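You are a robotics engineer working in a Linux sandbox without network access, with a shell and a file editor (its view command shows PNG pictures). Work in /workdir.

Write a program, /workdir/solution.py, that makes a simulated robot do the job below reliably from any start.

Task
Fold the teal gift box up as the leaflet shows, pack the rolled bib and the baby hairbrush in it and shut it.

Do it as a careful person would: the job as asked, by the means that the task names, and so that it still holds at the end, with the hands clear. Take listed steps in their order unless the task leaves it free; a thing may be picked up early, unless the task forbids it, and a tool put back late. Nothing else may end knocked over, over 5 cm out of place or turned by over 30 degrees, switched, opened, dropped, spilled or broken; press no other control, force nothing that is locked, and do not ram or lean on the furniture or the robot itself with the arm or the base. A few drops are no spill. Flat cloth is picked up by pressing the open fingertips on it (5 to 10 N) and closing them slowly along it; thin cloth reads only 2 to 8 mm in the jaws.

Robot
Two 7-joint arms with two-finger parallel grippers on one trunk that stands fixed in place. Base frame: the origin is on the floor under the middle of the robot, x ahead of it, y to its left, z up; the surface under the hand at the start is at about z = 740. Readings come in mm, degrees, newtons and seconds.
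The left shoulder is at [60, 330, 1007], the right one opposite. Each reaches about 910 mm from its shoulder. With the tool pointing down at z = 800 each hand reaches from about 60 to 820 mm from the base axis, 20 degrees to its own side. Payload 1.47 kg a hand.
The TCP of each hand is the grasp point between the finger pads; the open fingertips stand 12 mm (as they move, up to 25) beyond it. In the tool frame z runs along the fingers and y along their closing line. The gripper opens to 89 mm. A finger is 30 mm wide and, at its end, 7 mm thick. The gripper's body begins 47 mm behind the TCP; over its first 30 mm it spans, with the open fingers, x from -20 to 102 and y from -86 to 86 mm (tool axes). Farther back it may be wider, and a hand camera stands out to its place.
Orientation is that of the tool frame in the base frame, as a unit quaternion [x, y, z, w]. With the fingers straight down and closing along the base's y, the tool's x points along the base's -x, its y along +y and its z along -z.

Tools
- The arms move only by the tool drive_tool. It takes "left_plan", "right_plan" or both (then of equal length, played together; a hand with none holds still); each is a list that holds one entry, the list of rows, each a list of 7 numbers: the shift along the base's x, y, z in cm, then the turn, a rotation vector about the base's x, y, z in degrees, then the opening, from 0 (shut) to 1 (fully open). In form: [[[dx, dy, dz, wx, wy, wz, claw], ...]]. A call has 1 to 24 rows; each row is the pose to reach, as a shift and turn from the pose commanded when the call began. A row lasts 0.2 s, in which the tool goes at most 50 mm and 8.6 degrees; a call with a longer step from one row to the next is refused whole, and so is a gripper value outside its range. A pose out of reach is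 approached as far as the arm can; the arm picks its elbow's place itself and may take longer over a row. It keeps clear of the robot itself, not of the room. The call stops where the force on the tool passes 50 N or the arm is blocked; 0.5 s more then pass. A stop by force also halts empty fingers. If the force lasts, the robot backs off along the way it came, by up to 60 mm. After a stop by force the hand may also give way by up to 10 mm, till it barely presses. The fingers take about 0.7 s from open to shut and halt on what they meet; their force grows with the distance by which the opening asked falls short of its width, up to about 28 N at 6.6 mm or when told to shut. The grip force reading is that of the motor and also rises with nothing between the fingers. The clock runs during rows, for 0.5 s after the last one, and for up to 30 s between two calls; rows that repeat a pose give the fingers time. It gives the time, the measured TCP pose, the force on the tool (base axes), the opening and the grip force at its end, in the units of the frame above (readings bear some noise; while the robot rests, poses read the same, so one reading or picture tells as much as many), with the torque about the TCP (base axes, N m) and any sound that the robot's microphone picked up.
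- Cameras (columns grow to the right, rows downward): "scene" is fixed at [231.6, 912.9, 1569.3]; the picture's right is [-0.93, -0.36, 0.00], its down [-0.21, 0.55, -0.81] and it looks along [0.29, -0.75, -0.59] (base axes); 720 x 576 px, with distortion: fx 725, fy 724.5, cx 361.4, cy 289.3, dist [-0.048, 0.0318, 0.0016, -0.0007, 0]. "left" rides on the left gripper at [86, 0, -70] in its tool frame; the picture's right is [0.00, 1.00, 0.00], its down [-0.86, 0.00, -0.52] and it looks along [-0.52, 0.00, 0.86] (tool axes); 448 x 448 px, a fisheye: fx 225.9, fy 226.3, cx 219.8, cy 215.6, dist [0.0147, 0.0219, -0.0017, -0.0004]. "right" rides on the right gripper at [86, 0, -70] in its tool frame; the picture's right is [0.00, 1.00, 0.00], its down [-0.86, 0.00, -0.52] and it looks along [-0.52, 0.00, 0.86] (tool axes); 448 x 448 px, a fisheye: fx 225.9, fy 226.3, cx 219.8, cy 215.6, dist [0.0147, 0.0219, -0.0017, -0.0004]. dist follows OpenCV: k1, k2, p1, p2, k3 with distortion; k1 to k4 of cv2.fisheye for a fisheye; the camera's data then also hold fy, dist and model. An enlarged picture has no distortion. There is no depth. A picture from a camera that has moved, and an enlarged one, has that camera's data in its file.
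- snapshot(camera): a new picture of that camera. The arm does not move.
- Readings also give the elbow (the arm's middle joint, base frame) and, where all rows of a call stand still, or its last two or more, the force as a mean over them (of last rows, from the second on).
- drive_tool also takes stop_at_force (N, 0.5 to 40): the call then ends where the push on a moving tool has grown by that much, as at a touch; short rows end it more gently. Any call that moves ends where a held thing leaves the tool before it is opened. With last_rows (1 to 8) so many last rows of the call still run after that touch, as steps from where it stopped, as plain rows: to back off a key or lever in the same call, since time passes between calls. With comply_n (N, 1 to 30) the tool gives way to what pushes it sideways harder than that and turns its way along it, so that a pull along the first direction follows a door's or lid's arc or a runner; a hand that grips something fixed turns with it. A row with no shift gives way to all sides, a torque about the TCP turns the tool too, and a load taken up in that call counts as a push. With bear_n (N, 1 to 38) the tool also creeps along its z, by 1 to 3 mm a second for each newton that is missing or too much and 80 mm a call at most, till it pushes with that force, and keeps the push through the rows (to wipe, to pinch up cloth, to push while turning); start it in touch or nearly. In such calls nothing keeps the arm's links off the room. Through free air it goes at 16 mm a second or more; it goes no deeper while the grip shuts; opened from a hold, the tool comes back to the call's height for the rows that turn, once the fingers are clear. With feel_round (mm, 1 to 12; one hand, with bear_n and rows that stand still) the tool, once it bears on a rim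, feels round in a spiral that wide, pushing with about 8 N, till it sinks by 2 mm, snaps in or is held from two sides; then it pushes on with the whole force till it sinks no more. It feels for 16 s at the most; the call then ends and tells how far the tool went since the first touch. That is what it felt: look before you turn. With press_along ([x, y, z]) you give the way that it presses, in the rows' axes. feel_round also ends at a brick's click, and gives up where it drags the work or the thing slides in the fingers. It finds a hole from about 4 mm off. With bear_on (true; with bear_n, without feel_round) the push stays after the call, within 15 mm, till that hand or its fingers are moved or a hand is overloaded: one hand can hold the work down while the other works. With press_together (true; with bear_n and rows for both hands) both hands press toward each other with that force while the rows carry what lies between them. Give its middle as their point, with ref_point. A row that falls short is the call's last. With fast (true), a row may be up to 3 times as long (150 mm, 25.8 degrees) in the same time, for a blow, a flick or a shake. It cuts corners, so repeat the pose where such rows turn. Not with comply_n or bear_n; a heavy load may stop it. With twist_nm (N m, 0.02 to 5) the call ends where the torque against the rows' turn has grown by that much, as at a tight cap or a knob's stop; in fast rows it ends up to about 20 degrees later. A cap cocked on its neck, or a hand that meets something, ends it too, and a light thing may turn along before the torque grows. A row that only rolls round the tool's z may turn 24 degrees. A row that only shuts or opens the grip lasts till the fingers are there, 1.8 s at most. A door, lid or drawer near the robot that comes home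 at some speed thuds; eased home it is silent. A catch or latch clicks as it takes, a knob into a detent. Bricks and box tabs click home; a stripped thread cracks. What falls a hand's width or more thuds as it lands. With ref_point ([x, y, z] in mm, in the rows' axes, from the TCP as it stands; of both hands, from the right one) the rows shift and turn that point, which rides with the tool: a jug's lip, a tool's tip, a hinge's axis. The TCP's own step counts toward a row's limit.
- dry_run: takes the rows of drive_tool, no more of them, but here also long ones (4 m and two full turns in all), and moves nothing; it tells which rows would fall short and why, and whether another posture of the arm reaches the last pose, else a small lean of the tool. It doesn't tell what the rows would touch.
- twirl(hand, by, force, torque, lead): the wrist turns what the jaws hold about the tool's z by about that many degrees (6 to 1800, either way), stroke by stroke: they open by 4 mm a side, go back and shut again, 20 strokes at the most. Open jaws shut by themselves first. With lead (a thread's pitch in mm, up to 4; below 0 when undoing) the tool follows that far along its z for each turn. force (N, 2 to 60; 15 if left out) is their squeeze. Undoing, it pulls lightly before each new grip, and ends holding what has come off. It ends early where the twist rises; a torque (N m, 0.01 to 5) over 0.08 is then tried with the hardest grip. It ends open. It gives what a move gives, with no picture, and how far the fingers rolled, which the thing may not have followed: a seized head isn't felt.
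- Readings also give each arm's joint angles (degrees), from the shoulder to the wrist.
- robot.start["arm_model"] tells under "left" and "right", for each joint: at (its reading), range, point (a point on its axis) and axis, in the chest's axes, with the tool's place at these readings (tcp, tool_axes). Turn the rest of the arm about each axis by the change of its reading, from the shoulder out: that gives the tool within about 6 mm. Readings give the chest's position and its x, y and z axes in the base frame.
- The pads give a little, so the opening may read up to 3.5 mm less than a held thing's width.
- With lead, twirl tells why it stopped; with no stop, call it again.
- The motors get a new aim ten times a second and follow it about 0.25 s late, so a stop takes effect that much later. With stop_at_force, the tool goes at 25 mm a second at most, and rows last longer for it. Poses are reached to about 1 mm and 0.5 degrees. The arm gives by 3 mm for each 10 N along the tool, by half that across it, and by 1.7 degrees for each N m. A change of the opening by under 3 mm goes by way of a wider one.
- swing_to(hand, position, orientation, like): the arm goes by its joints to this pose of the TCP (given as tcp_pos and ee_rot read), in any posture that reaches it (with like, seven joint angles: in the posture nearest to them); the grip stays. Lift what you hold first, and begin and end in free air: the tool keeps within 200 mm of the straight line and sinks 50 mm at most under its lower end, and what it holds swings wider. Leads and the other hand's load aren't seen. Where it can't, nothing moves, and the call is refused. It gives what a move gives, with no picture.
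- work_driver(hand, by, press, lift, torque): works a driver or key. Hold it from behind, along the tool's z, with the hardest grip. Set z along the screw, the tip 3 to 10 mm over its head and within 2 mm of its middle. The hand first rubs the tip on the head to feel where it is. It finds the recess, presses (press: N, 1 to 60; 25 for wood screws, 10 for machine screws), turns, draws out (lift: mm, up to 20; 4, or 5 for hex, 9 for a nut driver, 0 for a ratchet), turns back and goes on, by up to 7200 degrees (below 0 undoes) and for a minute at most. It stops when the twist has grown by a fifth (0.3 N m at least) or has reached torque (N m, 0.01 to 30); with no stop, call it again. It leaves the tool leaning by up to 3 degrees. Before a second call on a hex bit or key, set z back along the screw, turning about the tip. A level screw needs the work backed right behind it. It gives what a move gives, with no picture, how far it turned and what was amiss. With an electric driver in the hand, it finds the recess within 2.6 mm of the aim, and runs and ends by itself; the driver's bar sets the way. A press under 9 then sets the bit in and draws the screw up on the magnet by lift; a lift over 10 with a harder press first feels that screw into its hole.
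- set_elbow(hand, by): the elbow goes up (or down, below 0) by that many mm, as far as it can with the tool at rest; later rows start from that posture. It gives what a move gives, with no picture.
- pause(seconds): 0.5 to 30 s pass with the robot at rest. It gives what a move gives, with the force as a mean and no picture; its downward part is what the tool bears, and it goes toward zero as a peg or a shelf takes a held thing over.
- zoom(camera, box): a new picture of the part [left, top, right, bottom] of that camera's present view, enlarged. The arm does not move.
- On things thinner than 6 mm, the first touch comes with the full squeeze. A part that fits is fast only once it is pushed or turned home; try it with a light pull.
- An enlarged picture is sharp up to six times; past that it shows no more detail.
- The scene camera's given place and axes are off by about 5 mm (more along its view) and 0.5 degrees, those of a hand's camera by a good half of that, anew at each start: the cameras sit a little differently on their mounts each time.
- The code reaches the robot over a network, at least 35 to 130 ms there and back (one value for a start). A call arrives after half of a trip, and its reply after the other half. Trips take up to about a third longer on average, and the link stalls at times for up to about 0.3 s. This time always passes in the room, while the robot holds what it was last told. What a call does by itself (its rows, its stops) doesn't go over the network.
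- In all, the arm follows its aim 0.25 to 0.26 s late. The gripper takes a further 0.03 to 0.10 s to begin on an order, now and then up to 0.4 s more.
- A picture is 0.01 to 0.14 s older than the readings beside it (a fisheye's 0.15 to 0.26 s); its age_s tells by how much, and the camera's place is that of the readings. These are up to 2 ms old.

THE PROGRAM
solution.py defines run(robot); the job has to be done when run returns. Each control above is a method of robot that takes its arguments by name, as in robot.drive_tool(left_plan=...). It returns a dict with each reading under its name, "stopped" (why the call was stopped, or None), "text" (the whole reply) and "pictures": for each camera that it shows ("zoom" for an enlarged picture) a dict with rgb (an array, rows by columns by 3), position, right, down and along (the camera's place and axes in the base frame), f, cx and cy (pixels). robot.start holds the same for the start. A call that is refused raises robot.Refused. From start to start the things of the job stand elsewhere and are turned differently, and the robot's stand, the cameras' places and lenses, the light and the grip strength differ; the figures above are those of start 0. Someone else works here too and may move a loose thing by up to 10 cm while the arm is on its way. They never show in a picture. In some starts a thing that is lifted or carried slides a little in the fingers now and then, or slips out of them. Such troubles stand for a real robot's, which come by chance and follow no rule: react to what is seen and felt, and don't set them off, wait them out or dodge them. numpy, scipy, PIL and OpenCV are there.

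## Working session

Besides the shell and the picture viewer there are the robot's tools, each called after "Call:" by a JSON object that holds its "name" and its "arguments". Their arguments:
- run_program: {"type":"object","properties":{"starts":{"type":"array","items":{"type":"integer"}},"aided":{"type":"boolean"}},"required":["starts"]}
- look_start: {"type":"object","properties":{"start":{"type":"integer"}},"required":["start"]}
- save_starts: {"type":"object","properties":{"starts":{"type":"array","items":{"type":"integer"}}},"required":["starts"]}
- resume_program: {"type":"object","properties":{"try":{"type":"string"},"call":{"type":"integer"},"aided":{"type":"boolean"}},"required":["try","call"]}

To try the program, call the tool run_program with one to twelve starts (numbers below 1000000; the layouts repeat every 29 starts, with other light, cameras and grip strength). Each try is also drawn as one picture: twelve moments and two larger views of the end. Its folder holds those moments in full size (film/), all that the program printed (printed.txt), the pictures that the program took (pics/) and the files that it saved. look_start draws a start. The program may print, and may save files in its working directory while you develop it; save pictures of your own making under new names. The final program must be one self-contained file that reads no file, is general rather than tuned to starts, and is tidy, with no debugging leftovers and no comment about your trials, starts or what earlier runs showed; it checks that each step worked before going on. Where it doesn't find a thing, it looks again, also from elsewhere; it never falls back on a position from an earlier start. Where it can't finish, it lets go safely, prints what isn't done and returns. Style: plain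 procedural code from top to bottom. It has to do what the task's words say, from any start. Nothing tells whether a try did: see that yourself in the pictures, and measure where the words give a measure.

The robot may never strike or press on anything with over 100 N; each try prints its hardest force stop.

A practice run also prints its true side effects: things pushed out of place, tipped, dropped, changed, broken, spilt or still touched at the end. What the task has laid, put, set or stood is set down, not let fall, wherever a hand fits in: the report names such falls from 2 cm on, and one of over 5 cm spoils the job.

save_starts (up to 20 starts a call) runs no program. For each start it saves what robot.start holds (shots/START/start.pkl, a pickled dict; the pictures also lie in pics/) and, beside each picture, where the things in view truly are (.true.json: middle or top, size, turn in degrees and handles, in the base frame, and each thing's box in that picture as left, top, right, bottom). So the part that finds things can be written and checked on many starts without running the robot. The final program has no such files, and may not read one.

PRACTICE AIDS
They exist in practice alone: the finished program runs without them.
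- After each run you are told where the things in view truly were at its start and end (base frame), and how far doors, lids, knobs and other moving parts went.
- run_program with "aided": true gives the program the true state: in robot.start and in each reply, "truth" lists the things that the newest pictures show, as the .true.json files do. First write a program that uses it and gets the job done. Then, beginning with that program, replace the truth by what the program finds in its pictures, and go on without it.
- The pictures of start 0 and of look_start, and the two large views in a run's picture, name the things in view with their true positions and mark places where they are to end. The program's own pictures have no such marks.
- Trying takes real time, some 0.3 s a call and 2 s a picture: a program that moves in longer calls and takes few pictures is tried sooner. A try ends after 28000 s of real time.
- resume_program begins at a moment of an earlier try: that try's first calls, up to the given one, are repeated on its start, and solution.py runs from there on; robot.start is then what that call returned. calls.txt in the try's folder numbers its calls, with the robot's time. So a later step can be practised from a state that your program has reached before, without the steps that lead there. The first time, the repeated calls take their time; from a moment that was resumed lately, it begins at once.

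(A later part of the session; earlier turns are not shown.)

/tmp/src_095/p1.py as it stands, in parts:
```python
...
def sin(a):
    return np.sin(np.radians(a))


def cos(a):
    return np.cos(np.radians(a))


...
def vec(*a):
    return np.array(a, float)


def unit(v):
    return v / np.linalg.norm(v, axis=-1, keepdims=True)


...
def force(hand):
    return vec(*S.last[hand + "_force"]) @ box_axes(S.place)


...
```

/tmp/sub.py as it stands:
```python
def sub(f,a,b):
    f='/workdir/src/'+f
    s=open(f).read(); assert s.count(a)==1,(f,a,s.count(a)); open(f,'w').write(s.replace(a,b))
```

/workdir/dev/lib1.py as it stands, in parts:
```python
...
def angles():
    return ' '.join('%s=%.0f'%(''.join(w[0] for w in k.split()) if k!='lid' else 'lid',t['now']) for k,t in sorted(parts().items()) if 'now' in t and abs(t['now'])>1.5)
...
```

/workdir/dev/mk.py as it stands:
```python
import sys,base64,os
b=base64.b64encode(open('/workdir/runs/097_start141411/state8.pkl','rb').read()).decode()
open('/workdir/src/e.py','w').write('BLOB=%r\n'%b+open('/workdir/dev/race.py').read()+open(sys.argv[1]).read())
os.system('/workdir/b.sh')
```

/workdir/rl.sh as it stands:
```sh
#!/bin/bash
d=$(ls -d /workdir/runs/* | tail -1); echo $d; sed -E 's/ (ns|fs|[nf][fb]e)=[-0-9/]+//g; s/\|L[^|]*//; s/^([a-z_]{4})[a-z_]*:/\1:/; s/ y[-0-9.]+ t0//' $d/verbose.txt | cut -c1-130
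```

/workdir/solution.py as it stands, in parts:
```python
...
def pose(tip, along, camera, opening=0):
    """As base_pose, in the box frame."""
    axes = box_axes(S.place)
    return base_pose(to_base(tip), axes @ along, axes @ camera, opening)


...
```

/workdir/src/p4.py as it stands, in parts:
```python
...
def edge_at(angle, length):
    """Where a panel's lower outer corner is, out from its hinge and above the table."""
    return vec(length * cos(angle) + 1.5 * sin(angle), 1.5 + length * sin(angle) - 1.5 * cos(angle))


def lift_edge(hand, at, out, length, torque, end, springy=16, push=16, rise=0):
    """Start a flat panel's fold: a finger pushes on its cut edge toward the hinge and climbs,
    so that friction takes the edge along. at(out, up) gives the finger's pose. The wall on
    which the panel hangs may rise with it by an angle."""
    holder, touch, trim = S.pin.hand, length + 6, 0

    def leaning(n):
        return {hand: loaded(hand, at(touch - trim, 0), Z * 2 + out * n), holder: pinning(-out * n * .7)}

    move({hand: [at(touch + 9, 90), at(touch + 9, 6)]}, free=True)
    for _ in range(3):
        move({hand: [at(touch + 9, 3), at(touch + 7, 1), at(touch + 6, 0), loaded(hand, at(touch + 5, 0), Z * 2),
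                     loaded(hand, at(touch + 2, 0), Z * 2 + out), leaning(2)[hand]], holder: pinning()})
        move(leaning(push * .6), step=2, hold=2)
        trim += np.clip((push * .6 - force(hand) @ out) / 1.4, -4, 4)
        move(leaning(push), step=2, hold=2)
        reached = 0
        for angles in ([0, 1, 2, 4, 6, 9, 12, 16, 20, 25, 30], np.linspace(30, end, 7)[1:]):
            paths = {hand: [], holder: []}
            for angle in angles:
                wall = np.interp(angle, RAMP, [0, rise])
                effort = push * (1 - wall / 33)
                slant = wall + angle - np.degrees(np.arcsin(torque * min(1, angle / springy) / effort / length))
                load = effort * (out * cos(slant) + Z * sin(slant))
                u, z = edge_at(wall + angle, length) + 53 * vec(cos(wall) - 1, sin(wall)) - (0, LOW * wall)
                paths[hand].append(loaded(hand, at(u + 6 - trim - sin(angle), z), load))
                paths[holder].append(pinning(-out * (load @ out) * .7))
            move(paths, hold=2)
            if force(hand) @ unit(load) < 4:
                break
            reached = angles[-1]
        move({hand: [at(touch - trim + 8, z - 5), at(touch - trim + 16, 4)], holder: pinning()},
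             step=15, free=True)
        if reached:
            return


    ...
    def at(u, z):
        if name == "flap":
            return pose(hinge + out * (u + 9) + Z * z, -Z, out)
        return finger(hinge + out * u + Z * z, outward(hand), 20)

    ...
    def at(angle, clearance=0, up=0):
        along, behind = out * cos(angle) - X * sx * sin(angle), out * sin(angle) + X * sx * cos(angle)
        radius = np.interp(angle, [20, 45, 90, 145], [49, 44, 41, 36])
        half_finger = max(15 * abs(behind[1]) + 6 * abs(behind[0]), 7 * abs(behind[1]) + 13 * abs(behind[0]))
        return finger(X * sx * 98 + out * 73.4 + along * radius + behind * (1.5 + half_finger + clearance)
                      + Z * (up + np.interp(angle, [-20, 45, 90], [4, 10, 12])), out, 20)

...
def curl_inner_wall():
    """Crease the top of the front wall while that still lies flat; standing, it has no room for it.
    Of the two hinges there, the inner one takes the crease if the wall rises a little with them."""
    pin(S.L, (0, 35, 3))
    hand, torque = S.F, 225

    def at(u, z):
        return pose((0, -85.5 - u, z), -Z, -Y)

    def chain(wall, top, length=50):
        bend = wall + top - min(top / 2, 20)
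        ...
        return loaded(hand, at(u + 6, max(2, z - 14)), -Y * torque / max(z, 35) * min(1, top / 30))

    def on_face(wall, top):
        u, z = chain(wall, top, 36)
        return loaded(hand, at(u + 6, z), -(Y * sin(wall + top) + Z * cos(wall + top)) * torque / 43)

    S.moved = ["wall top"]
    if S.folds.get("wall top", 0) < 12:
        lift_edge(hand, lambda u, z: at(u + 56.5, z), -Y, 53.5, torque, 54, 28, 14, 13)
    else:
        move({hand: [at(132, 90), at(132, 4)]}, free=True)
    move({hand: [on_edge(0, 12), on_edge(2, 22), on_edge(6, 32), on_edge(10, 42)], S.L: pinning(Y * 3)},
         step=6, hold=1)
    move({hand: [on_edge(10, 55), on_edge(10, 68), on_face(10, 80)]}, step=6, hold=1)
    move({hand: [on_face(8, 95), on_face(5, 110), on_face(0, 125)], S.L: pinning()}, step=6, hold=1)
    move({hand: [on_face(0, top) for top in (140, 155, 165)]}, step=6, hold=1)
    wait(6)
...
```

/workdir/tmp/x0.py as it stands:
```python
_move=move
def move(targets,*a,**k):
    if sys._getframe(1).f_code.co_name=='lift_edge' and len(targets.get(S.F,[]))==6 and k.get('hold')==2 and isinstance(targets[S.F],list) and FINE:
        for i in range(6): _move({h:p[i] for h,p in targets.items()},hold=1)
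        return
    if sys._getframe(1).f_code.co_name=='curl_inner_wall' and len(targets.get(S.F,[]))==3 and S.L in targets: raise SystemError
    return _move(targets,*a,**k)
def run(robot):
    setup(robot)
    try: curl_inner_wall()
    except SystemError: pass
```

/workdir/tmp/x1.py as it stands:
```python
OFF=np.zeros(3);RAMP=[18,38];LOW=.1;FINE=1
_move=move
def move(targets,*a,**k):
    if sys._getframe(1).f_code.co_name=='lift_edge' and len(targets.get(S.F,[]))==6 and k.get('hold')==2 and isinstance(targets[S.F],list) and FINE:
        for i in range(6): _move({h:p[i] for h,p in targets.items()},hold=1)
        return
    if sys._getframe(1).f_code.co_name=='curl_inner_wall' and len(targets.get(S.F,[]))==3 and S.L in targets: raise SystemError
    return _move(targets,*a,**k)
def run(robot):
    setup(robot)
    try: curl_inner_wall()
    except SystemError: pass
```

Call:
{"name": "resume_program", "arguments": {"try": "097_start141411", "call": 110, "aided": true}}

```text
start 141411: the program ran to its end; ended at 237 s after 14 calls; force stops 0; side effects: gift box is still touched; gift box inner is still touched; picture: runs/099_start141411/film.png
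truly, at the start (base frame, mm): teal gift box middle [470.0, -46.0, 741.0], turned -22.0 degrees; rolled bib middle [552.0, 326.0, 753.0], turned 173.0 degrees; teal gift box inside top [470.0, -44.0, 743.0], turned -22.0 degrees; baby hairbrush middle [686.0, -206.0, 752.0], turned -120.0 degrees; teal gift box left lid wing middle [442.0, 186.0, 741.0], turned to 0.0 degrees (shut 90.0, open 0.0); thumb nut middle [425.0, -584.0, 748.0], turned 90.0 degrees; thumb nut middle [425.0, -646.0, 748.0], turned 90.0 degrees; teal gift box left back ear middle [394.0, 95.0, 741.0], turned to 0.0 degrees (shut 90.0, open 0.0); thumb nut middle [425.0, -522.0, 748.0], turned 90.0 degrees; teal gift box lid middle [545.0, 141.0, 741.0], turned to 0.0 degrees (shut 90.0, open 0.0); teal gift box back wall middle [508.0, 50.0, 741.0], turned to -0.0 degrees (shut 90.0, open 0.0); thumb nut middle [425.0, -460.0, 748.0], turned 90.0 degrees; teal gift box lid flap middle [580.0, 227.0, 741.0], turned to 0.0 degrees (shut 90.0, open 0.0); teal gift box left side middle [356.0, 0.0, 741.0], turned to 0.0 degrees (shut 90.0, open 0.0); plain roller middle [580.0, -588.0, 760.0], turned -90.0 degrees; brake roller middle [580.0, -648.0, 760.0], turned -90.0 degrees
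truly, at the end (base frame, mm): teal gift box middle [498.0, -58.0, 741.0], turned -2.0 degrees; baby hairbrush middle [686.0, -206.0, 752.0], turned -120.0 degrees; teal gift box inner wall middle [493.0, -188.0, 787.0], turned to 16.1 degrees (shut 90.0, open 0.0); teal gift box wall top middle [493.0, -187.0, 758.0], turned to 59.9 degrees (shut 90.0, open 0.0); teal gift box back wall middle [502.0, 46.0, 741.0], turned to 0.1 degrees (shut 90.0, open 0.0); teal gift box left back ear middle [428.0, 23.0, 772.0], turned to 80.0 degrees (shut 90.0, open 0.0); teal gift box right back ear middle [574.0, 18.0, 773.0], turned to 80.7 degrees (shut 90.0, open 0.0); teal gift box front wall middle [494.0, -160.0, 748.0], turned to 13.7 degrees (shut 90.0, open 0.0); teal gift box left side middle [397.0, -54.0, 768.0], turned to 80.2 degrees (shut 90.0, open 0.0); teal gift box left front ear middle [422.0, -133.0, 773.0], turned to 80.6 degrees (shut 90.0, open 0.0); teal gift box right front ear middle [568.0, -139.0, 773.0], turned to 79.6 degrees (shut 90.0, open 0.0); teal gift box right side middle [599.0, -61.0, 768.0], turned to 78.8 degrees (shut 90.0, open 0.0); teal gift box lid middle [505.0, 144.0, 742.0], turned to -0.1 degrees (shut 90.0, open 0.0); teal gift box right lid wing middle [618.0, 143.0, 742.0], turned to 0.1 degrees (shut 90.0, open 0.0); teal gift box lid flap middle [509.0, 237.0, 741.0], turned to 0.0 degrees (shut 90.0, open 0.0); plain roller middle [580.0, -468.0, 760.0], turned -90.0 degrees
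truly, parts that move: teal gift box left lid wing turns from 90 (shut) to 0 (open) degrees: 0 at the start, 0 to 0.1 on the way, 0.1 at the end; teal gift box left back ear turns from 90 (shut) to 0 (open) degrees: 0 at the start, 0 to 80.1 on the way, 80 at the end; teal gift box lid turns from 90 (shut) to 0 (open) degrees: 0 at the start, -0.1 to 0 on the way, -0.1 at the end; teal gift box back wall turns from 90 (shut) to 0 (open) degrees: -0 at the start, -0 to 0.1 on the way, 0.1 at the end; teal gift box lid flap turns from 90 (shut) to 0 (open) degrees: 0 at the start, 0 to 0 on the way, 0 at the end; teal gift box left side turns from 90 (shut) to 0 (open) degrees: 0 at the start, 0 to 80.2 on the way, 80.2 at the end; teal gift box right back ear turns from 90 (shut) to 0 (open) degrees: 80.7 at the start, 80.7 to 80.7 on the way, 80.7 at the end; teal gift box right side turns from 90 (shut) to 0 (open) degrees: 78.9 at the start, 78.8 to 78.9 on the way, 78.8 at the end
```

```bash
cd /workdir; ./rl.sh
```

```text
/workdir/runs/099_start141411
move:1732 t215|F 0.4 -211.5 5.7 F -0 -0 1|box 1 2 1
move:1732 t217|F 0.2 -200.6 0.2 F -1 -2 5|box 1 2 1
move:1732 t218|F 0.0 -200.3 0.2 F -1 -8 4|box 1 2 1
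move:1732 t220|F 0.0 -200.3 0.3 F -5 -15 7|box 1 2 1
move:1732 t223|F 0.0 -188.0 38.0 F -2 -11 4|box 1 2 1 fw=2 wt=23 iw=16
move:1729 t224|F 0.1 -183.4 44.7 F -1 -6 4|box 1 2 1 fw=3 wt=28 iw=17
move:1729 t225|F 0.1 -177.5 51.4 F 1 -6 2|box 1 2 1 fw=5 wt=33 iw=17
move:1729 t226|F 0.0 -175.4 53.5 F -1 -5 2|box 1 2 1 fw=6 wt=36 iw=17
move:1729 t227|F -0.4 -172.2 55.6 F 1 -5 3|box 1 2 1 fw=6 wt=40 iw=17
move:1729 t228|F -0.1 -168.1 57.1 F 1 -4 3|box 1 2 1 fw=5 wt=44 iw=17
move:1729 t229|F -0.9 -164.7 58.9 F -0 -3 2|box 1 2 1 fw=7 wt=47 iw=17
move:1732 t231|F -0.2 -217.2 2.9 F 0 0 1|box 1 2 1 wt=20 iw=5
move:1732 t234|F 0.4 -177.8 39.7 F -1 -2 -1|box 1 2 1 fw=10 wt=34 iw=10
move:1732 t237|F 1.1 -144.5 55.2 F -0 -3 -1|box 1 2 1 fw=14 wt=60 iw=16
```

```bash
cd /workdir; python3 - <<'E'
exec(open('/tmp/sub.py').read())
sub('p4.py','''                wall = np.interp(angle, RAMP, [0, rise])
                effort = push * (1 - wall / 33)
                slant = wall + angle - np.degrees(np.arcsin(torque * min(1, angle / springy) / effort / length))
                load = effort * (out * cos(slant) + Z * sin(slant))
                u, z = edge_at(wall + angle, length) + 53 * vec(cos(wall) - 1, sin(wall)) - (0, LOW * wall)
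''','''                wall = np.interp(angle, [10, 48], [0, rise])
                effort = push * (1 - wall / 31)
                slant = angle - np.degrees(np.arcsin(torque * min(1, angle / springy) / effort / length))
                load = effort * (out * cos(slant) + Z * sin(slant))
                u, z = edge_at(angle, length) + 53 * vec(cos(wall) - 1, sin(wall)) - (0, .15 * wall)
''')
sub('p4.py','''            move(paths, hold=2)
            if force(hand) @ unit(load) < 4:
                break
            reached = angles[-1]
''','''            move(paths, hold=4 if rise else 2)
            felt = force(hand) @ unit(load)
            if felt < 4:
                break
            reached = angles[-1]
            if rise:
                trim += np.clip((effort - felt) / 1.4, -3, 1)
''')
sub('p4.py','torque, 54, 28, 14, 13)','torque, 66, 40, 14, 13)')
E
sed -i "s/k.get('hold')==2 and/k.get('hold')==4 and/" tmp/x0.py
(echo "OFF=np.zeros(3);FINE=1"; cat tmp/x0.py) > tmp/x1.py; python3 dev/mk.py tmp/x1.py
```

```text
09:43:20
```

Call:
{"name": "resume_program", "arguments": {"try": "097_start141411", "call": 110, "aided": true}}

```text
start 141411: the program ran to its end; ended at 237 s after 14 calls; force stops 0; side effects: gift box is still touched; gift box inner is still touched; picture: runs/100_start141411/film.png
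truly, at the start (base frame, mm): teal gift box middle [470.0, -46.0, 741.0], turned -22.0 degrees; rolled bib middle [552.0, 326.0, 753.0], turned 173.0 degrees; teal gift box inside top [470.0, -44.0, 743.0], turned -22.0 degrees; baby hairbrush middle [686.0, -206.0, 752.0], turned -120.0 degrees; teal gift box left lid wing middle [442.0, 186.0, 741.0], turned to 0.0 degrees (shut 90.0, open 0.0); thumb nut middle [425.0, -584.0, 748.0], turned 90.0 degrees; thumb nut middle [425.0, -646.0, 748.0], turned 90.0 degrees; teal gift box left back ear middle [394.0, 95.0, 741.0], turned to 0.0 degrees (shut 90.0, open 0.0); thumb nut middle [425.0, -522.0, 748.0], turned 90.0 degrees; teal gift box lid middle [545.0, 141.0, 741.0], turned to 0.0 degrees (shut 90.0, open 0.0); teal gift box back wall middle [508.0, 50.0, 741.0], turned to -0.0 degrees (shut 90.0, open 0.0); thumb nut middle [425.0, -460.0, 748.0], turned 90.0 degrees; teal gift box lid flap middle [580.0, 227.0, 741.0], turned to 0.0 degrees (shut 90.0, open 0.0); teal gift box left side middle [356.0, 0.0, 741.0], turned to 0.0 degrees (shut 90.0, open 0.0); plain roller middle [580.0, -588.0, 760.0], turned -90.0 degrees; brake roller middle [580.0, -648.0, 760.0], turned -90.0 degrees
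truly, at the end (base frame, mm): teal gift box middle [498.0, -57.0, 741.0], turned -2.0 degrees; baby hairbrush middle [686.0, -206.0, 752.0], turned -120.0 degrees; teal gift box inner wall middle [493.0, -188.0, 785.0], turned to 11.7 degrees (shut 90.0, open 0.0); teal gift box back wall middle [502.0, 46.0, 741.0], turned to 0.1 degrees (shut 90.0, open 0.0); teal gift box wall top middle [493.0, -187.0, 756.0], turned to 64.9 degrees (shut 90.0, open 0.0); teal gift box left back ear middle [428.0, 24.0, 772.0], turned to 80.0 degrees (shut 90.0, open 0.0); teal gift box right back ear middle [574.0, 18.0, 773.0], turned to 80.7 degrees (shut 90.0, open 0.0); teal gift box front wall middle [494.0, -160.0, 747.0], turned to 12.1 degrees (shut 90.0, open 0.0); teal gift box left side middle [397.0, -54.0, 768.0], turned to 80.2 degrees (shut 90.0, open 0.0); teal gift box left front ear middle [422.0, -133.0, 773.0], turned to 80.6 degrees (shut 90.0, open 0.0); teal gift box right front ear middle [568.0, -139.0, 773.0], turned to 79.6 degrees (shut 90.0, open 0.0); teal gift box right side middle [599.0, -61.0, 768.0], turned to 78.8 degrees (shut 90.0, open 0.0); teal gift box lid middle [505.0, 144.0, 742.0], turned to -0.1 degrees (shut 90.0, open 0.0); teal gift box right lid wing middle [618.0, 143.0, 742.0], turned to 0.1 degrees (shut 90.0, open 0.0); teal gift box lid flap middle [509.0, 237.0, 741.0], turned to 0.0 degrees (shut 90.0, open 0.0); plain roller middle [580.0, -468.0, 760.0], turned -90.0 degrees
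truly, parts that move: teal gift box left lid wing turns from 90 (shut) to 0 (open) degrees: 0 at the start, 0 to 0.1 on the way, 0.1 at the end; teal gift box left back ear turns from 90 (shut) to 0 (open) degrees: 0 at the start, 0 to 80.1 on the way, 80 at the end; teal gift box lid turns from 90 (shut) to 0 (open) degrees: 0 at the start, -0.1 to 0 on the way, -0.1 at the end; teal gift box back wall turns from 90 (shut) to 0 (open) degrees: -0 at the start, -0 to 0.1 on the way, 0.1 at the end; teal gift box lid flap turns from 90 (shut) to 0 (open) degrees: 0 at the start, 0 to 0 on the way, 0 at the end; teal gift box left side turns from 90 (shut) to 0 (open) degrees: 0 at the start, 0 to 80.2 on the way, 80.2 at the end; teal gift box right back ear turns from 90 (shut) to 0 (open) degrees: 80.7 at the start, 80.7 to 80.7 on the way, 80.7 at the end; teal gift box right side turns from 90 (shut) to 0 (open) degrees: 78.9 at the start, 78.8 to 78.9 on the way, 78.8 at the end
```

```bash
cd /workdir; ./rl.sh
```

```text
/workdir/runs/100_start141411
move:1735 t215|F 0.4 -211.5 5.7 F -0 -0 1|box 1 2 1
move:1735 t217|F 0.2 -200.6 0.2 F -1 -2 5|box 1 2 1
move:1735 t218|F 0.0 -200.3 0.2 F -1 -8 4|box 1 2 1
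move:1735 t220|F 0.0 -200.3 0.3 F -5 -15 7|box 1 2 1
move:1735 t224|F -0.1 -193.5 30.7 F -0 -12 4|box 1 2 1 fw=3 wt=13 iw=13
move:1732 t225|F -0.1 -191.1 37.1 F -1 -11 1|box 1 2 1 fw=6 wt=15 iw=14
move:1732 t226|F 0.1 -187.3 43.7 F -0 -10 3|box 1 2 1 fw=8 wt=18 iw=15
move:1732 t227|F -0.0 -182.8 49.5 F -0 -7 3|box 1 3 1 fw=8 wt=25 iw=15
move:1732 t228|F 0.2 -177.9 52.6 F -2 -6 3|box 1 3 1 fw=7 wt=33 iw=15
move:1732 t229|F -0.1 -172.1 56.1 F 0 -5 2|box 1 3 1 fw=6 wt=41 iw=15
move:1732 t230|F -0.3 -166.4 58.1 F 0 -5 2|box 1 3 1 fw=6 wt=48 iw=15
move:1735 t232|F -1.1 -216.6 2.9 F 0 -0 0|box 1 3 1 wt=20
move:1735 t235|F 1.0 -179.3 39.5 F 1 -2 0|box 1 3 1 fw=10 wt=36 iw=6
move:1735 t237|F 1.4 -145.3 55.0 F 0 -2 0|box 1 3 1 fw=12 wt=65 iw=12
```

```bash
cd /workdir; cat >> tmp/x0.py <<'E'
_force=force
def force(hand):
    f=_force(hand)
    return f-Y*BIAS if sys._getframe(1).f_code.co_name=='lift_edge' else f
E
(echo "OFF=vec(0,2,0);FINE=0;BIAS=-2.5"; cat tmp/x0.py) > tmp/x1.py; python3 dev/mk.py tmp/x1.py
```

```text
11:55:54
```

Call:
{"name": "resume_program", "arguments": {"try": "097_start141411", "call": 110, "aided": true}}

```text
start 141411: the program ran to its end; ended at 234 s after 9 calls; force stops 0; side effects: gift box is still touched; gift box inner is still touched; picture: runs/101_start141411/film.png
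truly, at the start (base frame, mm): teal gift box middle [470.0, -46.0, 741.0], turned -22.0 degrees; rolled bib middle [552.0, 326.0, 753.0], turned 173.0 degrees; teal gift box inside top [470.0, -44.0, 743.0], turned -22.0 degrees; baby hairbrush middle [686.0, -206.0, 752.0], turned -120.0 degrees; teal gift box left lid wing middle [442.0, 186.0, 741.0], turned to 0.0 degrees (shut 90.0, open 0.0); thumb nut middle [425.0, -584.0, 748.0], turned 90.0 degrees; thumb nut middle [425.0, -646.0, 748.0], turned 90.0 degrees; teal gift box left back ear middle [394.0, 95.0, 741.0], turned to 0.0 degrees (shut 90.0, open 0.0); thumb nut middle [425.0, -522.0, 748.0], turned 90.0 degrees; teal gift box lid middle [545.0, 141.0, 741.0], turned to 0.0 degrees (shut 90.0, open 0.0); teal gift box back wall middle [508.0, 50.0, 741.0], turned to -0.0 degrees (shut 90.0, open 0.0); thumb nut middle [425.0, -460.0, 748.0], turned 90.0 degrees; teal gift box lid flap middle [580.0, 227.0, 741.0], turned to 0.0 degrees (shut 90.0, open 0.0); teal gift box left side middle [356.0, 0.0, 741.0], turned to 0.0 degrees (shut 90.0, open 0.0); plain roller middle [580.0, -588.0, 760.0], turned -90.0 degrees; brake roller middle [580.0, -648.0, 760.0], turned -90.0 degrees
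truly, at the end (base frame, mm): teal gift box middle [498.0, -57.0, 741.0], turned -2.0 degrees; rolled bib middle [552.0, 326.0, 753.0], turned 173.0 degrees; teal gift box inside top [498.0, -55.0, 743.0], turned -2.0 degrees; baby hairbrush middle [686.0, -206.0, 752.0], turned -120.0 degrees; teal gift box inner wall middle [493.0, -187.0, 786.0], turned to 14.7 degrees (shut 90.0, open 0.0); teal gift box wall top middle [493.0, -186.0, 757.0], turned to 62.7 degrees (shut 90.0, open 0.0); teal gift box back wall middle [502.0, 46.0, 741.0], turned to 0.1 degrees (shut 90.0, open 0.0); teal gift box left back ear middle [428.0, 24.0, 772.0], turned to 80.0 degrees (shut 90.0, open 0.0); teal gift box right back ear middle [574.0, 18.0, 773.0], turned to 80.7 degrees (shut 90.0, open 0.0); teal gift box front wall middle [494.0, -160.0, 748.0], turned to 13.2 degrees (shut 90.0, open 0.0); teal gift box left front ear middle [422.0, -132.0, 773.0], turned to 80.6 degrees (shut 90.0, open 0.0); teal gift box left side middle [397.0, -53.0, 768.0], turned to 80.2 degrees (shut 90.0, open 0.0); teal gift box right front ear middle [568.0, -138.0, 773.0], turned to 79.6 degrees (shut 90.0, open 0.0); teal gift box right side middle [599.0, -61.0, 768.0], turned to 78.8 degrees (shut 90.0, open 0.0); teal gift box lid middle [505.0, 144.0, 742.0], turned to -0.1 degrees (shut 90.0, open 0.0); teal gift box left lid wing middle [393.0, 151.0, 742.0], turned to 0.1 degrees (shut 90.0, open 0.0)
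truly, parts that move: teal gift box left lid wing turns from 90 (shut) to 0 (open) degrees: 0 at the start, 0 to 0.1 on the way, 0.1 at the end; teal gift box left back ear turns from 90 (shut) to 0 (open) degrees: 0 at the start, -12.6 to 141.2 on the way, 80 at the end; teal gift box lid turns from 90 (shut) to 0 (open) degrees: 0 at the start, -0.1 to 0 on the way, -0.1 at the end; teal gift box back wall turns from 90 (shut) to 0 (open) degrees: -0 at the start, -0 to 0.1 on the way, 0.1 at the end; teal gift box lid flap turns from 90 (shut) to 0 (open) degrees: 0 at the start, 0 to 0 on the way, 0 at the end; teal gift box left side turns from 90 (shut) to 0 (open) degrees: 0 at the start, 0 to 140.7 on the way, 80.2 at the end; teal gift box inner wall turns from 90 (shut) to 0 (open) degrees: -0 at the start, -0 to 16.4 on the way, 14.7 at the end; teal gift box wall top turns from 90 (shut) to 0 (open) degrees: -0 at the start, -0.1 to 62.7 on the way, 62.7 at the end
```

```bash
cd /workdir; ./rl.sh; (echo "OFF=vec(0,-2,0);FINE=0;BIAS=2.5"; cat tmp/x0.py) > tmp/x1.py; python3 dev/mk.py tmp/x1.py
```

```text
/workdir/runs/101_start141411
move:1735 t215|F 0.7 -210.8 5.7 F -1 0 0|box 1 -0 1
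move:1735 t217|F -0.7 -202.3 0.2 F -0 -5 4|box 1 -0 1
move:1735 t218|F -0.8 -202.3 0.2 F -2 -8 5|box 1 -0 1
move:1735 t220|F -0.8 -202.2 0.3 F -3 -16 5|box 1 -0 1
move:1735 t224|F -0.8 -193.4 30.7 F -1 -13 5|box 1 1 1 wt=18 iw=15
move:1735 t226|F -1.1 -165.5 59.3 F 1 -4 1|box 1 1 1 fw=6 wt=49 iw=16
move:1735 t228|F -0.9 -215.8 3.6 F 0 0 -0|box 1 1 1 wt=21 iw=3
move:1735 t232|F 0.4 -179.4 38.7 F 0 -1 -0|box 1 1 1 fw=9 wt=36 iw=9
move:1735 t234|F 0.5 -145.5 54.4 F -0 -4 -1|box 1 1 1 fw=13 wt=63 iw=15
11:59:58
```

Call:
{"name": "resume_program", "arguments": {"try": "097_start141411", "call": 110, "aided": true}}

```text
start 141411: the program ran to its end; ended at 234 s after 9 calls; force stops 0; side effects: gift box is still touched; gift box inner is still touched; picture: runs/102_start141411/film.png
truly, at the start (base frame, mm): teal gift box middle [470.0, -46.0, 741.0], turned -22.0 degrees; rolled bib middle [552.0, 326.0, 753.0], turned 173.0 degrees; teal gift box inside top [470.0, -44.0, 743.0], turned -22.0 degrees; baby hairbrush middle [686.0, -206.0, 752.0], turned -120.0 degrees; teal gift box left lid wing middle [442.0, 186.0, 741.0], turned to 0.0 degrees (shut 90.0, open 0.0); thumb nut middle [425.0, -584.0, 748.0], turned 90.0 degrees; thumb nut middle [425.0, -646.0, 748.0], turned 90.0 degrees; teal gift box left back ear middle [394.0, 95.0, 741.0], turned to 0.0 degrees (shut 90.0, open 0.0); thumb nut middle [425.0, -522.0, 748.0], turned 90.0 degrees; teal gift box lid middle [545.0, 141.0, 741.0], turned to 0.0 degrees (shut 90.0, open 0.0); teal gift box back wall middle [508.0, 50.0, 741.0], turned to -0.0 degrees (shut 90.0, open 0.0); thumb nut middle [425.0, -460.0, 748.0], turned 90.0 degrees; teal gift box lid flap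 middle [580.0, 227.0, 741.0], turned to 0.0 degrees (shut 90.0, open 0.0); teal gift box left side middle [356.0, 0.0, 741.0], turned to 0.0 degrees (shut 90.0, open 0.0); plain roller middle [580.0, -588.0, 760.0], turned -90.0 degrees; brake roller middle [580.0, -648.0, 760.0], turned -90.0 degrees
truly, at the end (base frame, mm): teal gift box middle [498.0, -58.0, 741.0], turned -2.0 degrees; baby hairbrush middle [686.0, -206.0, 752.0], turned -120.0 degrees; teal gift box inner wall middle [493.0, -189.0, 783.0], turned to 11.9 degrees (shut 90.0, open 0.0); teal gift box back wall middle [502.0, 46.0, 741.0], turned to 0.1 degrees (shut 90.0, open 0.0); teal gift box wall top middle [493.0, -187.0, 753.0], turned to 66.7 degrees (shut 90.0, open 0.0); teal gift box left back ear middle [428.0, 23.0, 772.0], turned to 80.0 degrees (shut 90.0, open 0.0); teal gift box right back ear middle [574.0, 18.0, 773.0], turned to 80.7 degrees (shut 90.0, open 0.0); teal gift box front wall middle [494.0, -160.0, 746.0], turned to 9.1 degrees (shut 90.0, open 0.0); teal gift box left side middle [397.0, -54.0, 768.0], turned to 80.2 degrees (shut 90.0, open 0.0); teal gift box left front ear middle [422.0, -133.0, 773.0], turned to 80.6 degrees (shut 90.0, open 0.0); teal gift box right side middle [599.0, -61.0, 768.0], turned to 78.8 degrees (shut 90.0, open 0.0); teal gift box right front ear middle [568.0, -139.0, 773.0], turned to 79.6 degrees (shut 90.0, open 0.0); teal gift box lid middle [505.0, 144.0, 742.0], turned to -0.1 degrees (shut 90.0, open 0.0); teal gift box right lid wing middle [618.0, 143.0, 742.0], turned to 0.1 degrees (shut 90.0, open 0.0); teal gift box lid flap middle [509.0, 237.0, 741.0], turned to 0.0 degrees (shut 90.0, open 0.0); plain roller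 middle [580.0, -468.0, 760.0], turned -90.0 degrees
truly, parts that move: teal gift box left lid wing turns from 90 (shut) to 0 (open) degrees: 0 at the start, 0 to 0.1 on the way, 0.1 at the end; teal gift box left back ear turns from 90 (shut) to 0 (open) degrees: 0 at the start, 0 to 80.1 on the way, 80 at the end; teal gift box lid turns from 90 (shut) to 0 (open) degrees: 0 at the start, -0.1 to 0 on the way, -0.1 at the end; teal gift box back wall turns from 90 (shut) to 0 (open) degrees: -0 at the start, -0 to 0.1 on the way, 0.1 at the end; teal gift box lid flap turns from 90 (shut) to 0 (open) degrees: 0 at the start, 0 to 0 on the way, 0 at the end; teal gift box left side turns from 90 (shut) to 0 (open) degrees: 0 at the start, 0 to 80.2 on the way, 80.2 at the end; teal gift box right back ear turns from 90 (shut) to 0 (open) degrees: 80.7 at the start, 80.7 to 80.7 on the way, 80.7 at the end; teal gift box right side turns from 90 (shut) to 0 (open) degrees: 78.9 at the start, 78.8 to 78.9 on the way, 78.8 at the end
```

```bash
cd /workdir; ./rl.sh
```

```text
/workdir/runs/102_start141411
move:1735 t215|F 1.1 -210.9 5.3 F -0 -0 1|box 1 4 1
move:1735 t217|F -1.3 -200.5 0.1 F -1 -1 3|box 1 4 1
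move:1735 t218|F -0.5 -198.4 0.1 F -1 -3 3|box 1 4 1
move:1735 t220|F -0.6 -198.4 0.2 F -2 -11 2|box 1 4 1
move:1735 t224|F -0.7 -192.2 30.7 F -0 -11 3|box 1 4 1 fw=5 wt=12 iw=11
move:1735 t226|F -1.0 -166.8 59.2 F 1 -5 2|box 1 4 1 fw=8 wt=43 iw=15
move:1735 t228|F -0.9 -216.4 4.1 F -1 -0 0|box 1 4 1 wt=17
move:1735 t232|F -0.5 -181.0 38.2 F -1 -4 1|box 1 4 1 fw=6 wt=34 iw=7
move:1735 t234|F 0.5 -145.0 54.6 F -0 -3 0|box 1 4 1 fw=9 wt=67 iw=12
```

```bash
cd /workdir; rm -rf /tmp/src_102; cp -r src /tmp/src_102; echo > src/e.py; cat src/p[0-9].py > solution.py; grep -n -v -E 'drive_tool$|snapshot$|pause$|swing_to$' runs/096_start184220/calls.txt | head; awk '{printf "%s:%s:%s ", $1,$2,substr($4,1,1)} END{print ""}' runs/096_start184220/calls.txt | tr ' ' '\n' | sed -n 185,262p | tr '\n' ' '; echo; grep -h choose runs/0[6-9]*_start12/log.txt | tail -3; grep -l "passed its limit" runs/0[6-9]*/verbose.txt | while read f; do echo "## $f"; grep -h choose $(dirname $f)/log.txt | tail -1; grep -B2 -A1 "passed its limit" $f | cut -c1-135; done | head -60
```

```text
185:363.6:s 186:365.5:d 187:367.3:d 188:368.6:d 189:368.7:s 190:371.0:d 191:372.7:d 192:374.3:d 193:375.7:d 194:378.8:d 195:381.0:d 196:382.3:d 197:385.1:d 198:387.1:d 199:390.6:p 200:392.2:d 201:393.9:d 202:394.0:s 203:396.6:d 204:398.4:d 205:399.9:d 206:401.5:d 207:404.6:d 208:406.8:d 209:408.4:d 210:411.1:d 211:414.3:d 212:417.9:p 213:419.8:d 214:421.8:d 215:421.8:s 216:424.6:d 217:426.3:d 218:427.9:d 219:429.2:d 220:432.4:d 221:433.8:d 222:435.5:d 223:438.8:d 224:441.4:d 225:443.3:d 226:445.5:d 227:446.9:d 228:447.1:s 229:448.9:d 230:450.6:d 231:452.0:d 232:452.0:s 233:454.6:d 234:456.4:d 235:457.9:d 236:459.5:d 237:462.6:d 238:464.8:d 239:466.2:d 240:468.9:d 241:472.1:d 242:475.6:p 243:477.8:d 244:479.7:d 245:479.8:s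 246:481.8:d 247:484.6:d 248:486.4:d 249:486.4:s 250:486.5:s 251:489.0:d 252:490.4:d 253:491.9:d 254:495.1:d 255:496.3:d 256:498.5:d 257:499.8:d 258:501.4:d 259:501.4:s 260:501.6:s 261:503.3:d 262:504.6:d 
  choose [514.4 -20.7   5.1] [] edge 333.0 0.005 1407
  choose [508. -20.   0.] [] edge 333.0 0.0 1363
  choose [525.9 -18.    9.5] [] edge 333.0 0.0 1363
## runs/060_start1/verbose.txt
  choose [569.4 -39.2   1.8] [] edge 382.0 0.0 1393
  see(fold_panel) t359 [568.8 -36.8   1.8] n382 mis 9/1638 err -0.2 1.2 y-0.2 f=61/59
== 11 fold the lid's far wing t359.2 |box 0 -1 2 y0.2 t0 fw=90 wt=84 iw=96 f=59 ns=89 nfe=90 nbe=83 fs=89 ffe=90 fbe=82
   ! stopped in row 7 (left hand): the force on the tool passed its limit at 50 N (the readings are from after the stop); the commanded
lift_edge:1022 t362|F -2.0 198.0 9.4 F -1 0 3|L 149.1 215.4 5.4 F 0 -0 1 |box 0 -1 1 y0.2 t0 fw=90 wt=84 iw=96 f=59 ns=89 nfe=90 nbe=83
# Could not fold the lid's far wing: a hand was stopped in row 7 (left hand): the force on the tool passed its limit at 50 N (the readi
back_off:1405 t365|F -6.7 107.3 228.1 F 0 0 -1|L 149.3 215.6 5.4 F -0 -1 0 |box 0 -1 2 y0.2 t0 fw=90 wt=84 iw=96 f=59 ns=89 nfe=90 nbe=
## runs/061_start12/verbose.txt
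  choose [510.3 -22.7   5.6] [] edge 333.0 0.005 1364
slide_blank:936 t30|F 0.6 -166.1 12.6 F -0 0 0|L 69.8 285.2 12.7 F 0 -0 1 |box -0 -1 1 y-0.1 t0 
slide_blank:937 t31|F -0.5 -164.5 7.6 F 0 1 10|L 69.9 284.9 7.7 F 1 2 16 |box -0 -1 2 y-0.1 t0 
   ! stopped in row 8 (left hand): the force on the tool passed its limit at 50 N (the readings are from after the stop); the commanded
slide_blank:945 t33|F 46.9 -155.5 8.3 F -0 0 1|L -18.0 297.6 5.1 F -3 1 6 |box -6 0 2 y20.0 t0 
# Could not bring the blank and the things within reach: a hand was stopped in row 8 (left hand): the force on the tool passed its limi
back_off:1408 t36|F 46.3 -170.5 226.6 F -0 0 1|L -18.0 297.7 5.1 F -0 1 2 |box -6 0 2 y20.0 t0 
## runs/061_start7/verbose.txt
  choose [496.8 -58.   -2.5] [] edge 332.0 0.0 1435
slide_blank:936 t26|F 3.5 -164.5 11.2 F -1 -1 1|L 0.6 284.4 12.6 F 0 0 1 |box 2 -0 1 y0.5 t0 
slide_blank:937 t27|F -0.4 -165.3 7.5 F 1 -2 13|L -0.5 286.8 7.5 F -0 0 11 |box 2 -0 2 y0.5 t0 
   ! stopped in row 3 (right hand): the force on the tool passed its limit at 50 N (the readings are from after the stop); the commande
slide_blank:945 t28|F -90.1 -143.2 7.9 F -0 -0 0|L 60.6 283.8 8.1 F -1 0 1 |box -36 14 2 y-20.0 t0 
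# Could not bring the blank and the things within reach: a hand was stopped in row 3 (right hand): the force on the tool passed its lim
back_off:1408 t30|F -90.2 -143.4 7.9 F 1 0 1|L 61.0 284.4 227.1 F -1 0 0 |box -35 14 1 y-20.0 t0 
--
slide_blank:936 t39|F 1.0 -162.5 13.7 F 0 -0 -0|L -0.3 286.0 12.9 F 0 0 -0 |box 2 -1 1 y0.2 t0 
slide_blank:937 t41|F 0.5 -165.0 7.7 F -1 -2 18|L 0.1 284.8 7.7 F -0 -1 11 |box 2 -1 1 y0.2 t0 
   ! stopped in row 2 (right hand): the force on the tool passed its limit at 50 N (the readings are from after the stop); the commande
slide_blank:945 t42|F -86.8 -142.5 7.9 F 0 -0 1|L 57.1 283.2 8.0 F -0 0 1 |box -35 14 1 y-18.0 t0 
# Could not bring the blank and the things within reach: a hand was stopped in row 2 (right hand): the force on the tool passed its lim
back_off:1408 t44|F -86.8 -142.8 7.9 F -1 -0 1|L 57.4 283.6 227.1 F -0 0 0 |box -35 14 1 y-18.0 t0 
## runs/064_start17/verbose.txt
  choose [ 573.3 -169.2    2.4] [] edge 380.0 -0.005 1368
== 3 fold the near side up t87.7 |box 2 1 1 y-0.1 t0 fs=83
lift_edge:1026 t91|F -166.6 -7.6 6.6 F -0 -0 0|L 0.5 7.9 9.2 F 1 -2 24 |box 2 1 1 y-0.1 t0 fs=83
   ! stopped in row 3 (right hand): the force on the tool passed its limit at 50 N (the readings are from after the stop); the commande
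lift_edge:1028 t92|F -162.9 -5.4 5.1 F 0 0 1|L 0.3 8.0 9.6 F -0 1 2 |box 2 1 1 y-0.1 t0 fs=83
# Could not fold the near side up: a hand was stopped in row 3 (right hand): the force on the tool passed its limit at 50 N (the readin
back_off:1439 t95|F -162.7 -5.4 5.2 F 0 -1 -0|L 2.6 97.6 227.2 F -1 -1 -1 |box 2 1 1 y-0.1 t0 fs=83
## runs/069_start12/verbose.txt
  choose [514.4 -20.7   5.1] [] edge 333.0 0.005 1407
slide_blank:936 t30|F 0.1 -166.2 12.4 F -0 0 0|L 69.5 284.4 12.9 F 0 -0 1 |box -0 -1 1 y-0.1 t0 
slide_blank:937 t32|F 0.5 -164.7 7.6 F 3 -1 9|L 69.9 285.5 7.5 F -0 2 18 |box -0 -1 2 y-0.1 t0 
   ! stopped in row 21 (left hand): the force on the tool passed its limit at 50 N (the readings are from after the stop); the commande
slide_blank:945 t36|F 42.5 -155.6 8.3 F -0 0 1|L -10.4 298.2 5.0 F -1 0 4 |box -1 2 1 y19.0 t0 
# Could not bring the blank and the things within reach: a hand was stopped in row 21 (left hand): the force on the tool passed its lim
back_off:1442 t39|F 41.5 -171.7 226.1 F -0 -1 0|L -10.4 298.4 5.1 F 0 0 -0 |box -1 2 1 y19.0 t0 
## runs/093_start23/verbose.txt
  choose [ 518.3 -119.7    6.5] [] edge 331.0 0.0 831
  see(fold_panel) t93 [ 517.9 -121.4    6.1] n612 mis 6/3469 err 0.6 -2.4 y0.1 fs=83/83
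== 3 fold the near side up t93.4 |box -1 2 1 y-0.1 t0 fs=83
   ! stopped in row 9 (right hand): the force on the tool passed its limit at 50 N (the readings are from after the stop); the commande
lift_edge:1116 t96|F -163.7 -5.2 5.3 F 0 -1 2|L -0.0 5.5 9.7 F 0 1 2 |box -1 2 1 y-0.1 t0 fs=83
# Could not fold the near side up: a hand was stopped in row 9 (right hand): the force on the tool passed its limit at 50 N (the readin
back_off:1564 t100|F -163.3 -5.1 5.5 F -0 0 -1|L 10.8 95.1 227.2 F 0 -0 0 |box -1 2 1 y-0.1 t0 fs=83
```

```bash
cd /workdir; python3 - <<'E'
exec(open('/tmp/sub.py').read())
sub('p4.py','''    so that friction takes the edge along. at(out, up) gives the finger's pose. The wall on
    which the panel hangs may rise with it by an angle."""''','''    so that friction takes the edge along. at(out, up) gives the finger's pose. The wall on
    which the panel hangs may rise with it by an angle, for which the push is kept light."""''')
sub('p4.py','''    Of the two hinges there, the inner one takes the crease if the wall rises a little with them."""''','''    Of its two hinges, the one on the front wall takes the crease only if that wall rises a little too."""''')
E
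cat src/p[0-9].py > solution.py; awk 'length>115' solution.py | wc -l; sed -n '/^def lift_edge/,/^def fold_panel/p' solution.py; python3 -m py_compile solution.py; cp solution.py tmp/solution_103.py; md5sum solution.py
```

```text
0
def lift_edge(hand, at, out, length, torque, end, springy=16, push=16, rise=0):
    """Start a flat panel's fold: a finger pushes on its cut edge toward the hinge and climbs,
    so that friction takes the edge along. at(out, up) gives the finger's pose. The wall on
    which the panel hangs may rise with it by an angle, for which the push is kept light."""
    holder, touch, trim = S.pin.hand, length + 6, 0

    def leaning(n):
        return {hand: loaded(hand, at(touch - trim, 0), Z * 2 + out * n), holder: pinning(-out * n * .7)}

    move({hand: [at(touch + 9, 90), at(touch + 9, 6)]}, free=True)
    for _ in range(3):
        move({hand: [at(touch + 9, 3), at(touch + 7, 1), at(touch + 6, 0), loaded(hand, at(touch + 5, 0), Z * 2),
                     loaded(hand, at(touch + 2, 0), Z * 2 + out), leaning(2)[hand]], holder: pinning()})
        move(leaning(push * .6), step=2, hold=2)
        trim += np.clip((push * .6 - force(hand) @ out) / 1.4, -4, 4)
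        move(leaning(push), step=2, hold=2)
        reached = 0
        for angles in ([0, 1, 2, 4, 6, 9, 12, 16, 20, 25, 30], np.linspace(30, end, 7)[1:]):
            paths = {hand: [], holder: []}
            for angle in angles:
                wall = np.interp(angle, [10, 48], [0, rise])
                effort = push * (1 - wall / 31)
                slant = angle - np.degrees(np.arcsin(torque * min(1, angle / springy) / effort / length))
                load = effort * (out * cos(slant) + Z * sin(slant))
                u, z = edge_at(angle, length) + 53 * vec(cos(wall) - 1, sin(wall)) - (0, .15 * wall)
                paths[hand].append(loaded(hand, at(u + 6 - trim - sin(angle), z), load))
                paths[holder].append(pinning(-out * (load @ out) * .7))
            move(paths, hold=4 if rise else 2)
            felt = force(hand) @ unit(load)
            if felt < 4:
                break
            reached = angles[-1]
            if rise:
                trim += np.clip((effort - felt) / 1.4, -3, 1)
        move({hand: [at(touch - trim + 8, z - 5), at(touch - trim + 16, 4)], holder: pinning()},
             step=15, free=True)
        if reached:
            return


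def fold_panel(name, y, length, torque, end, dwell, enough):
9c8444d051eaad9f0e904e4c895cc011  solution.py
```

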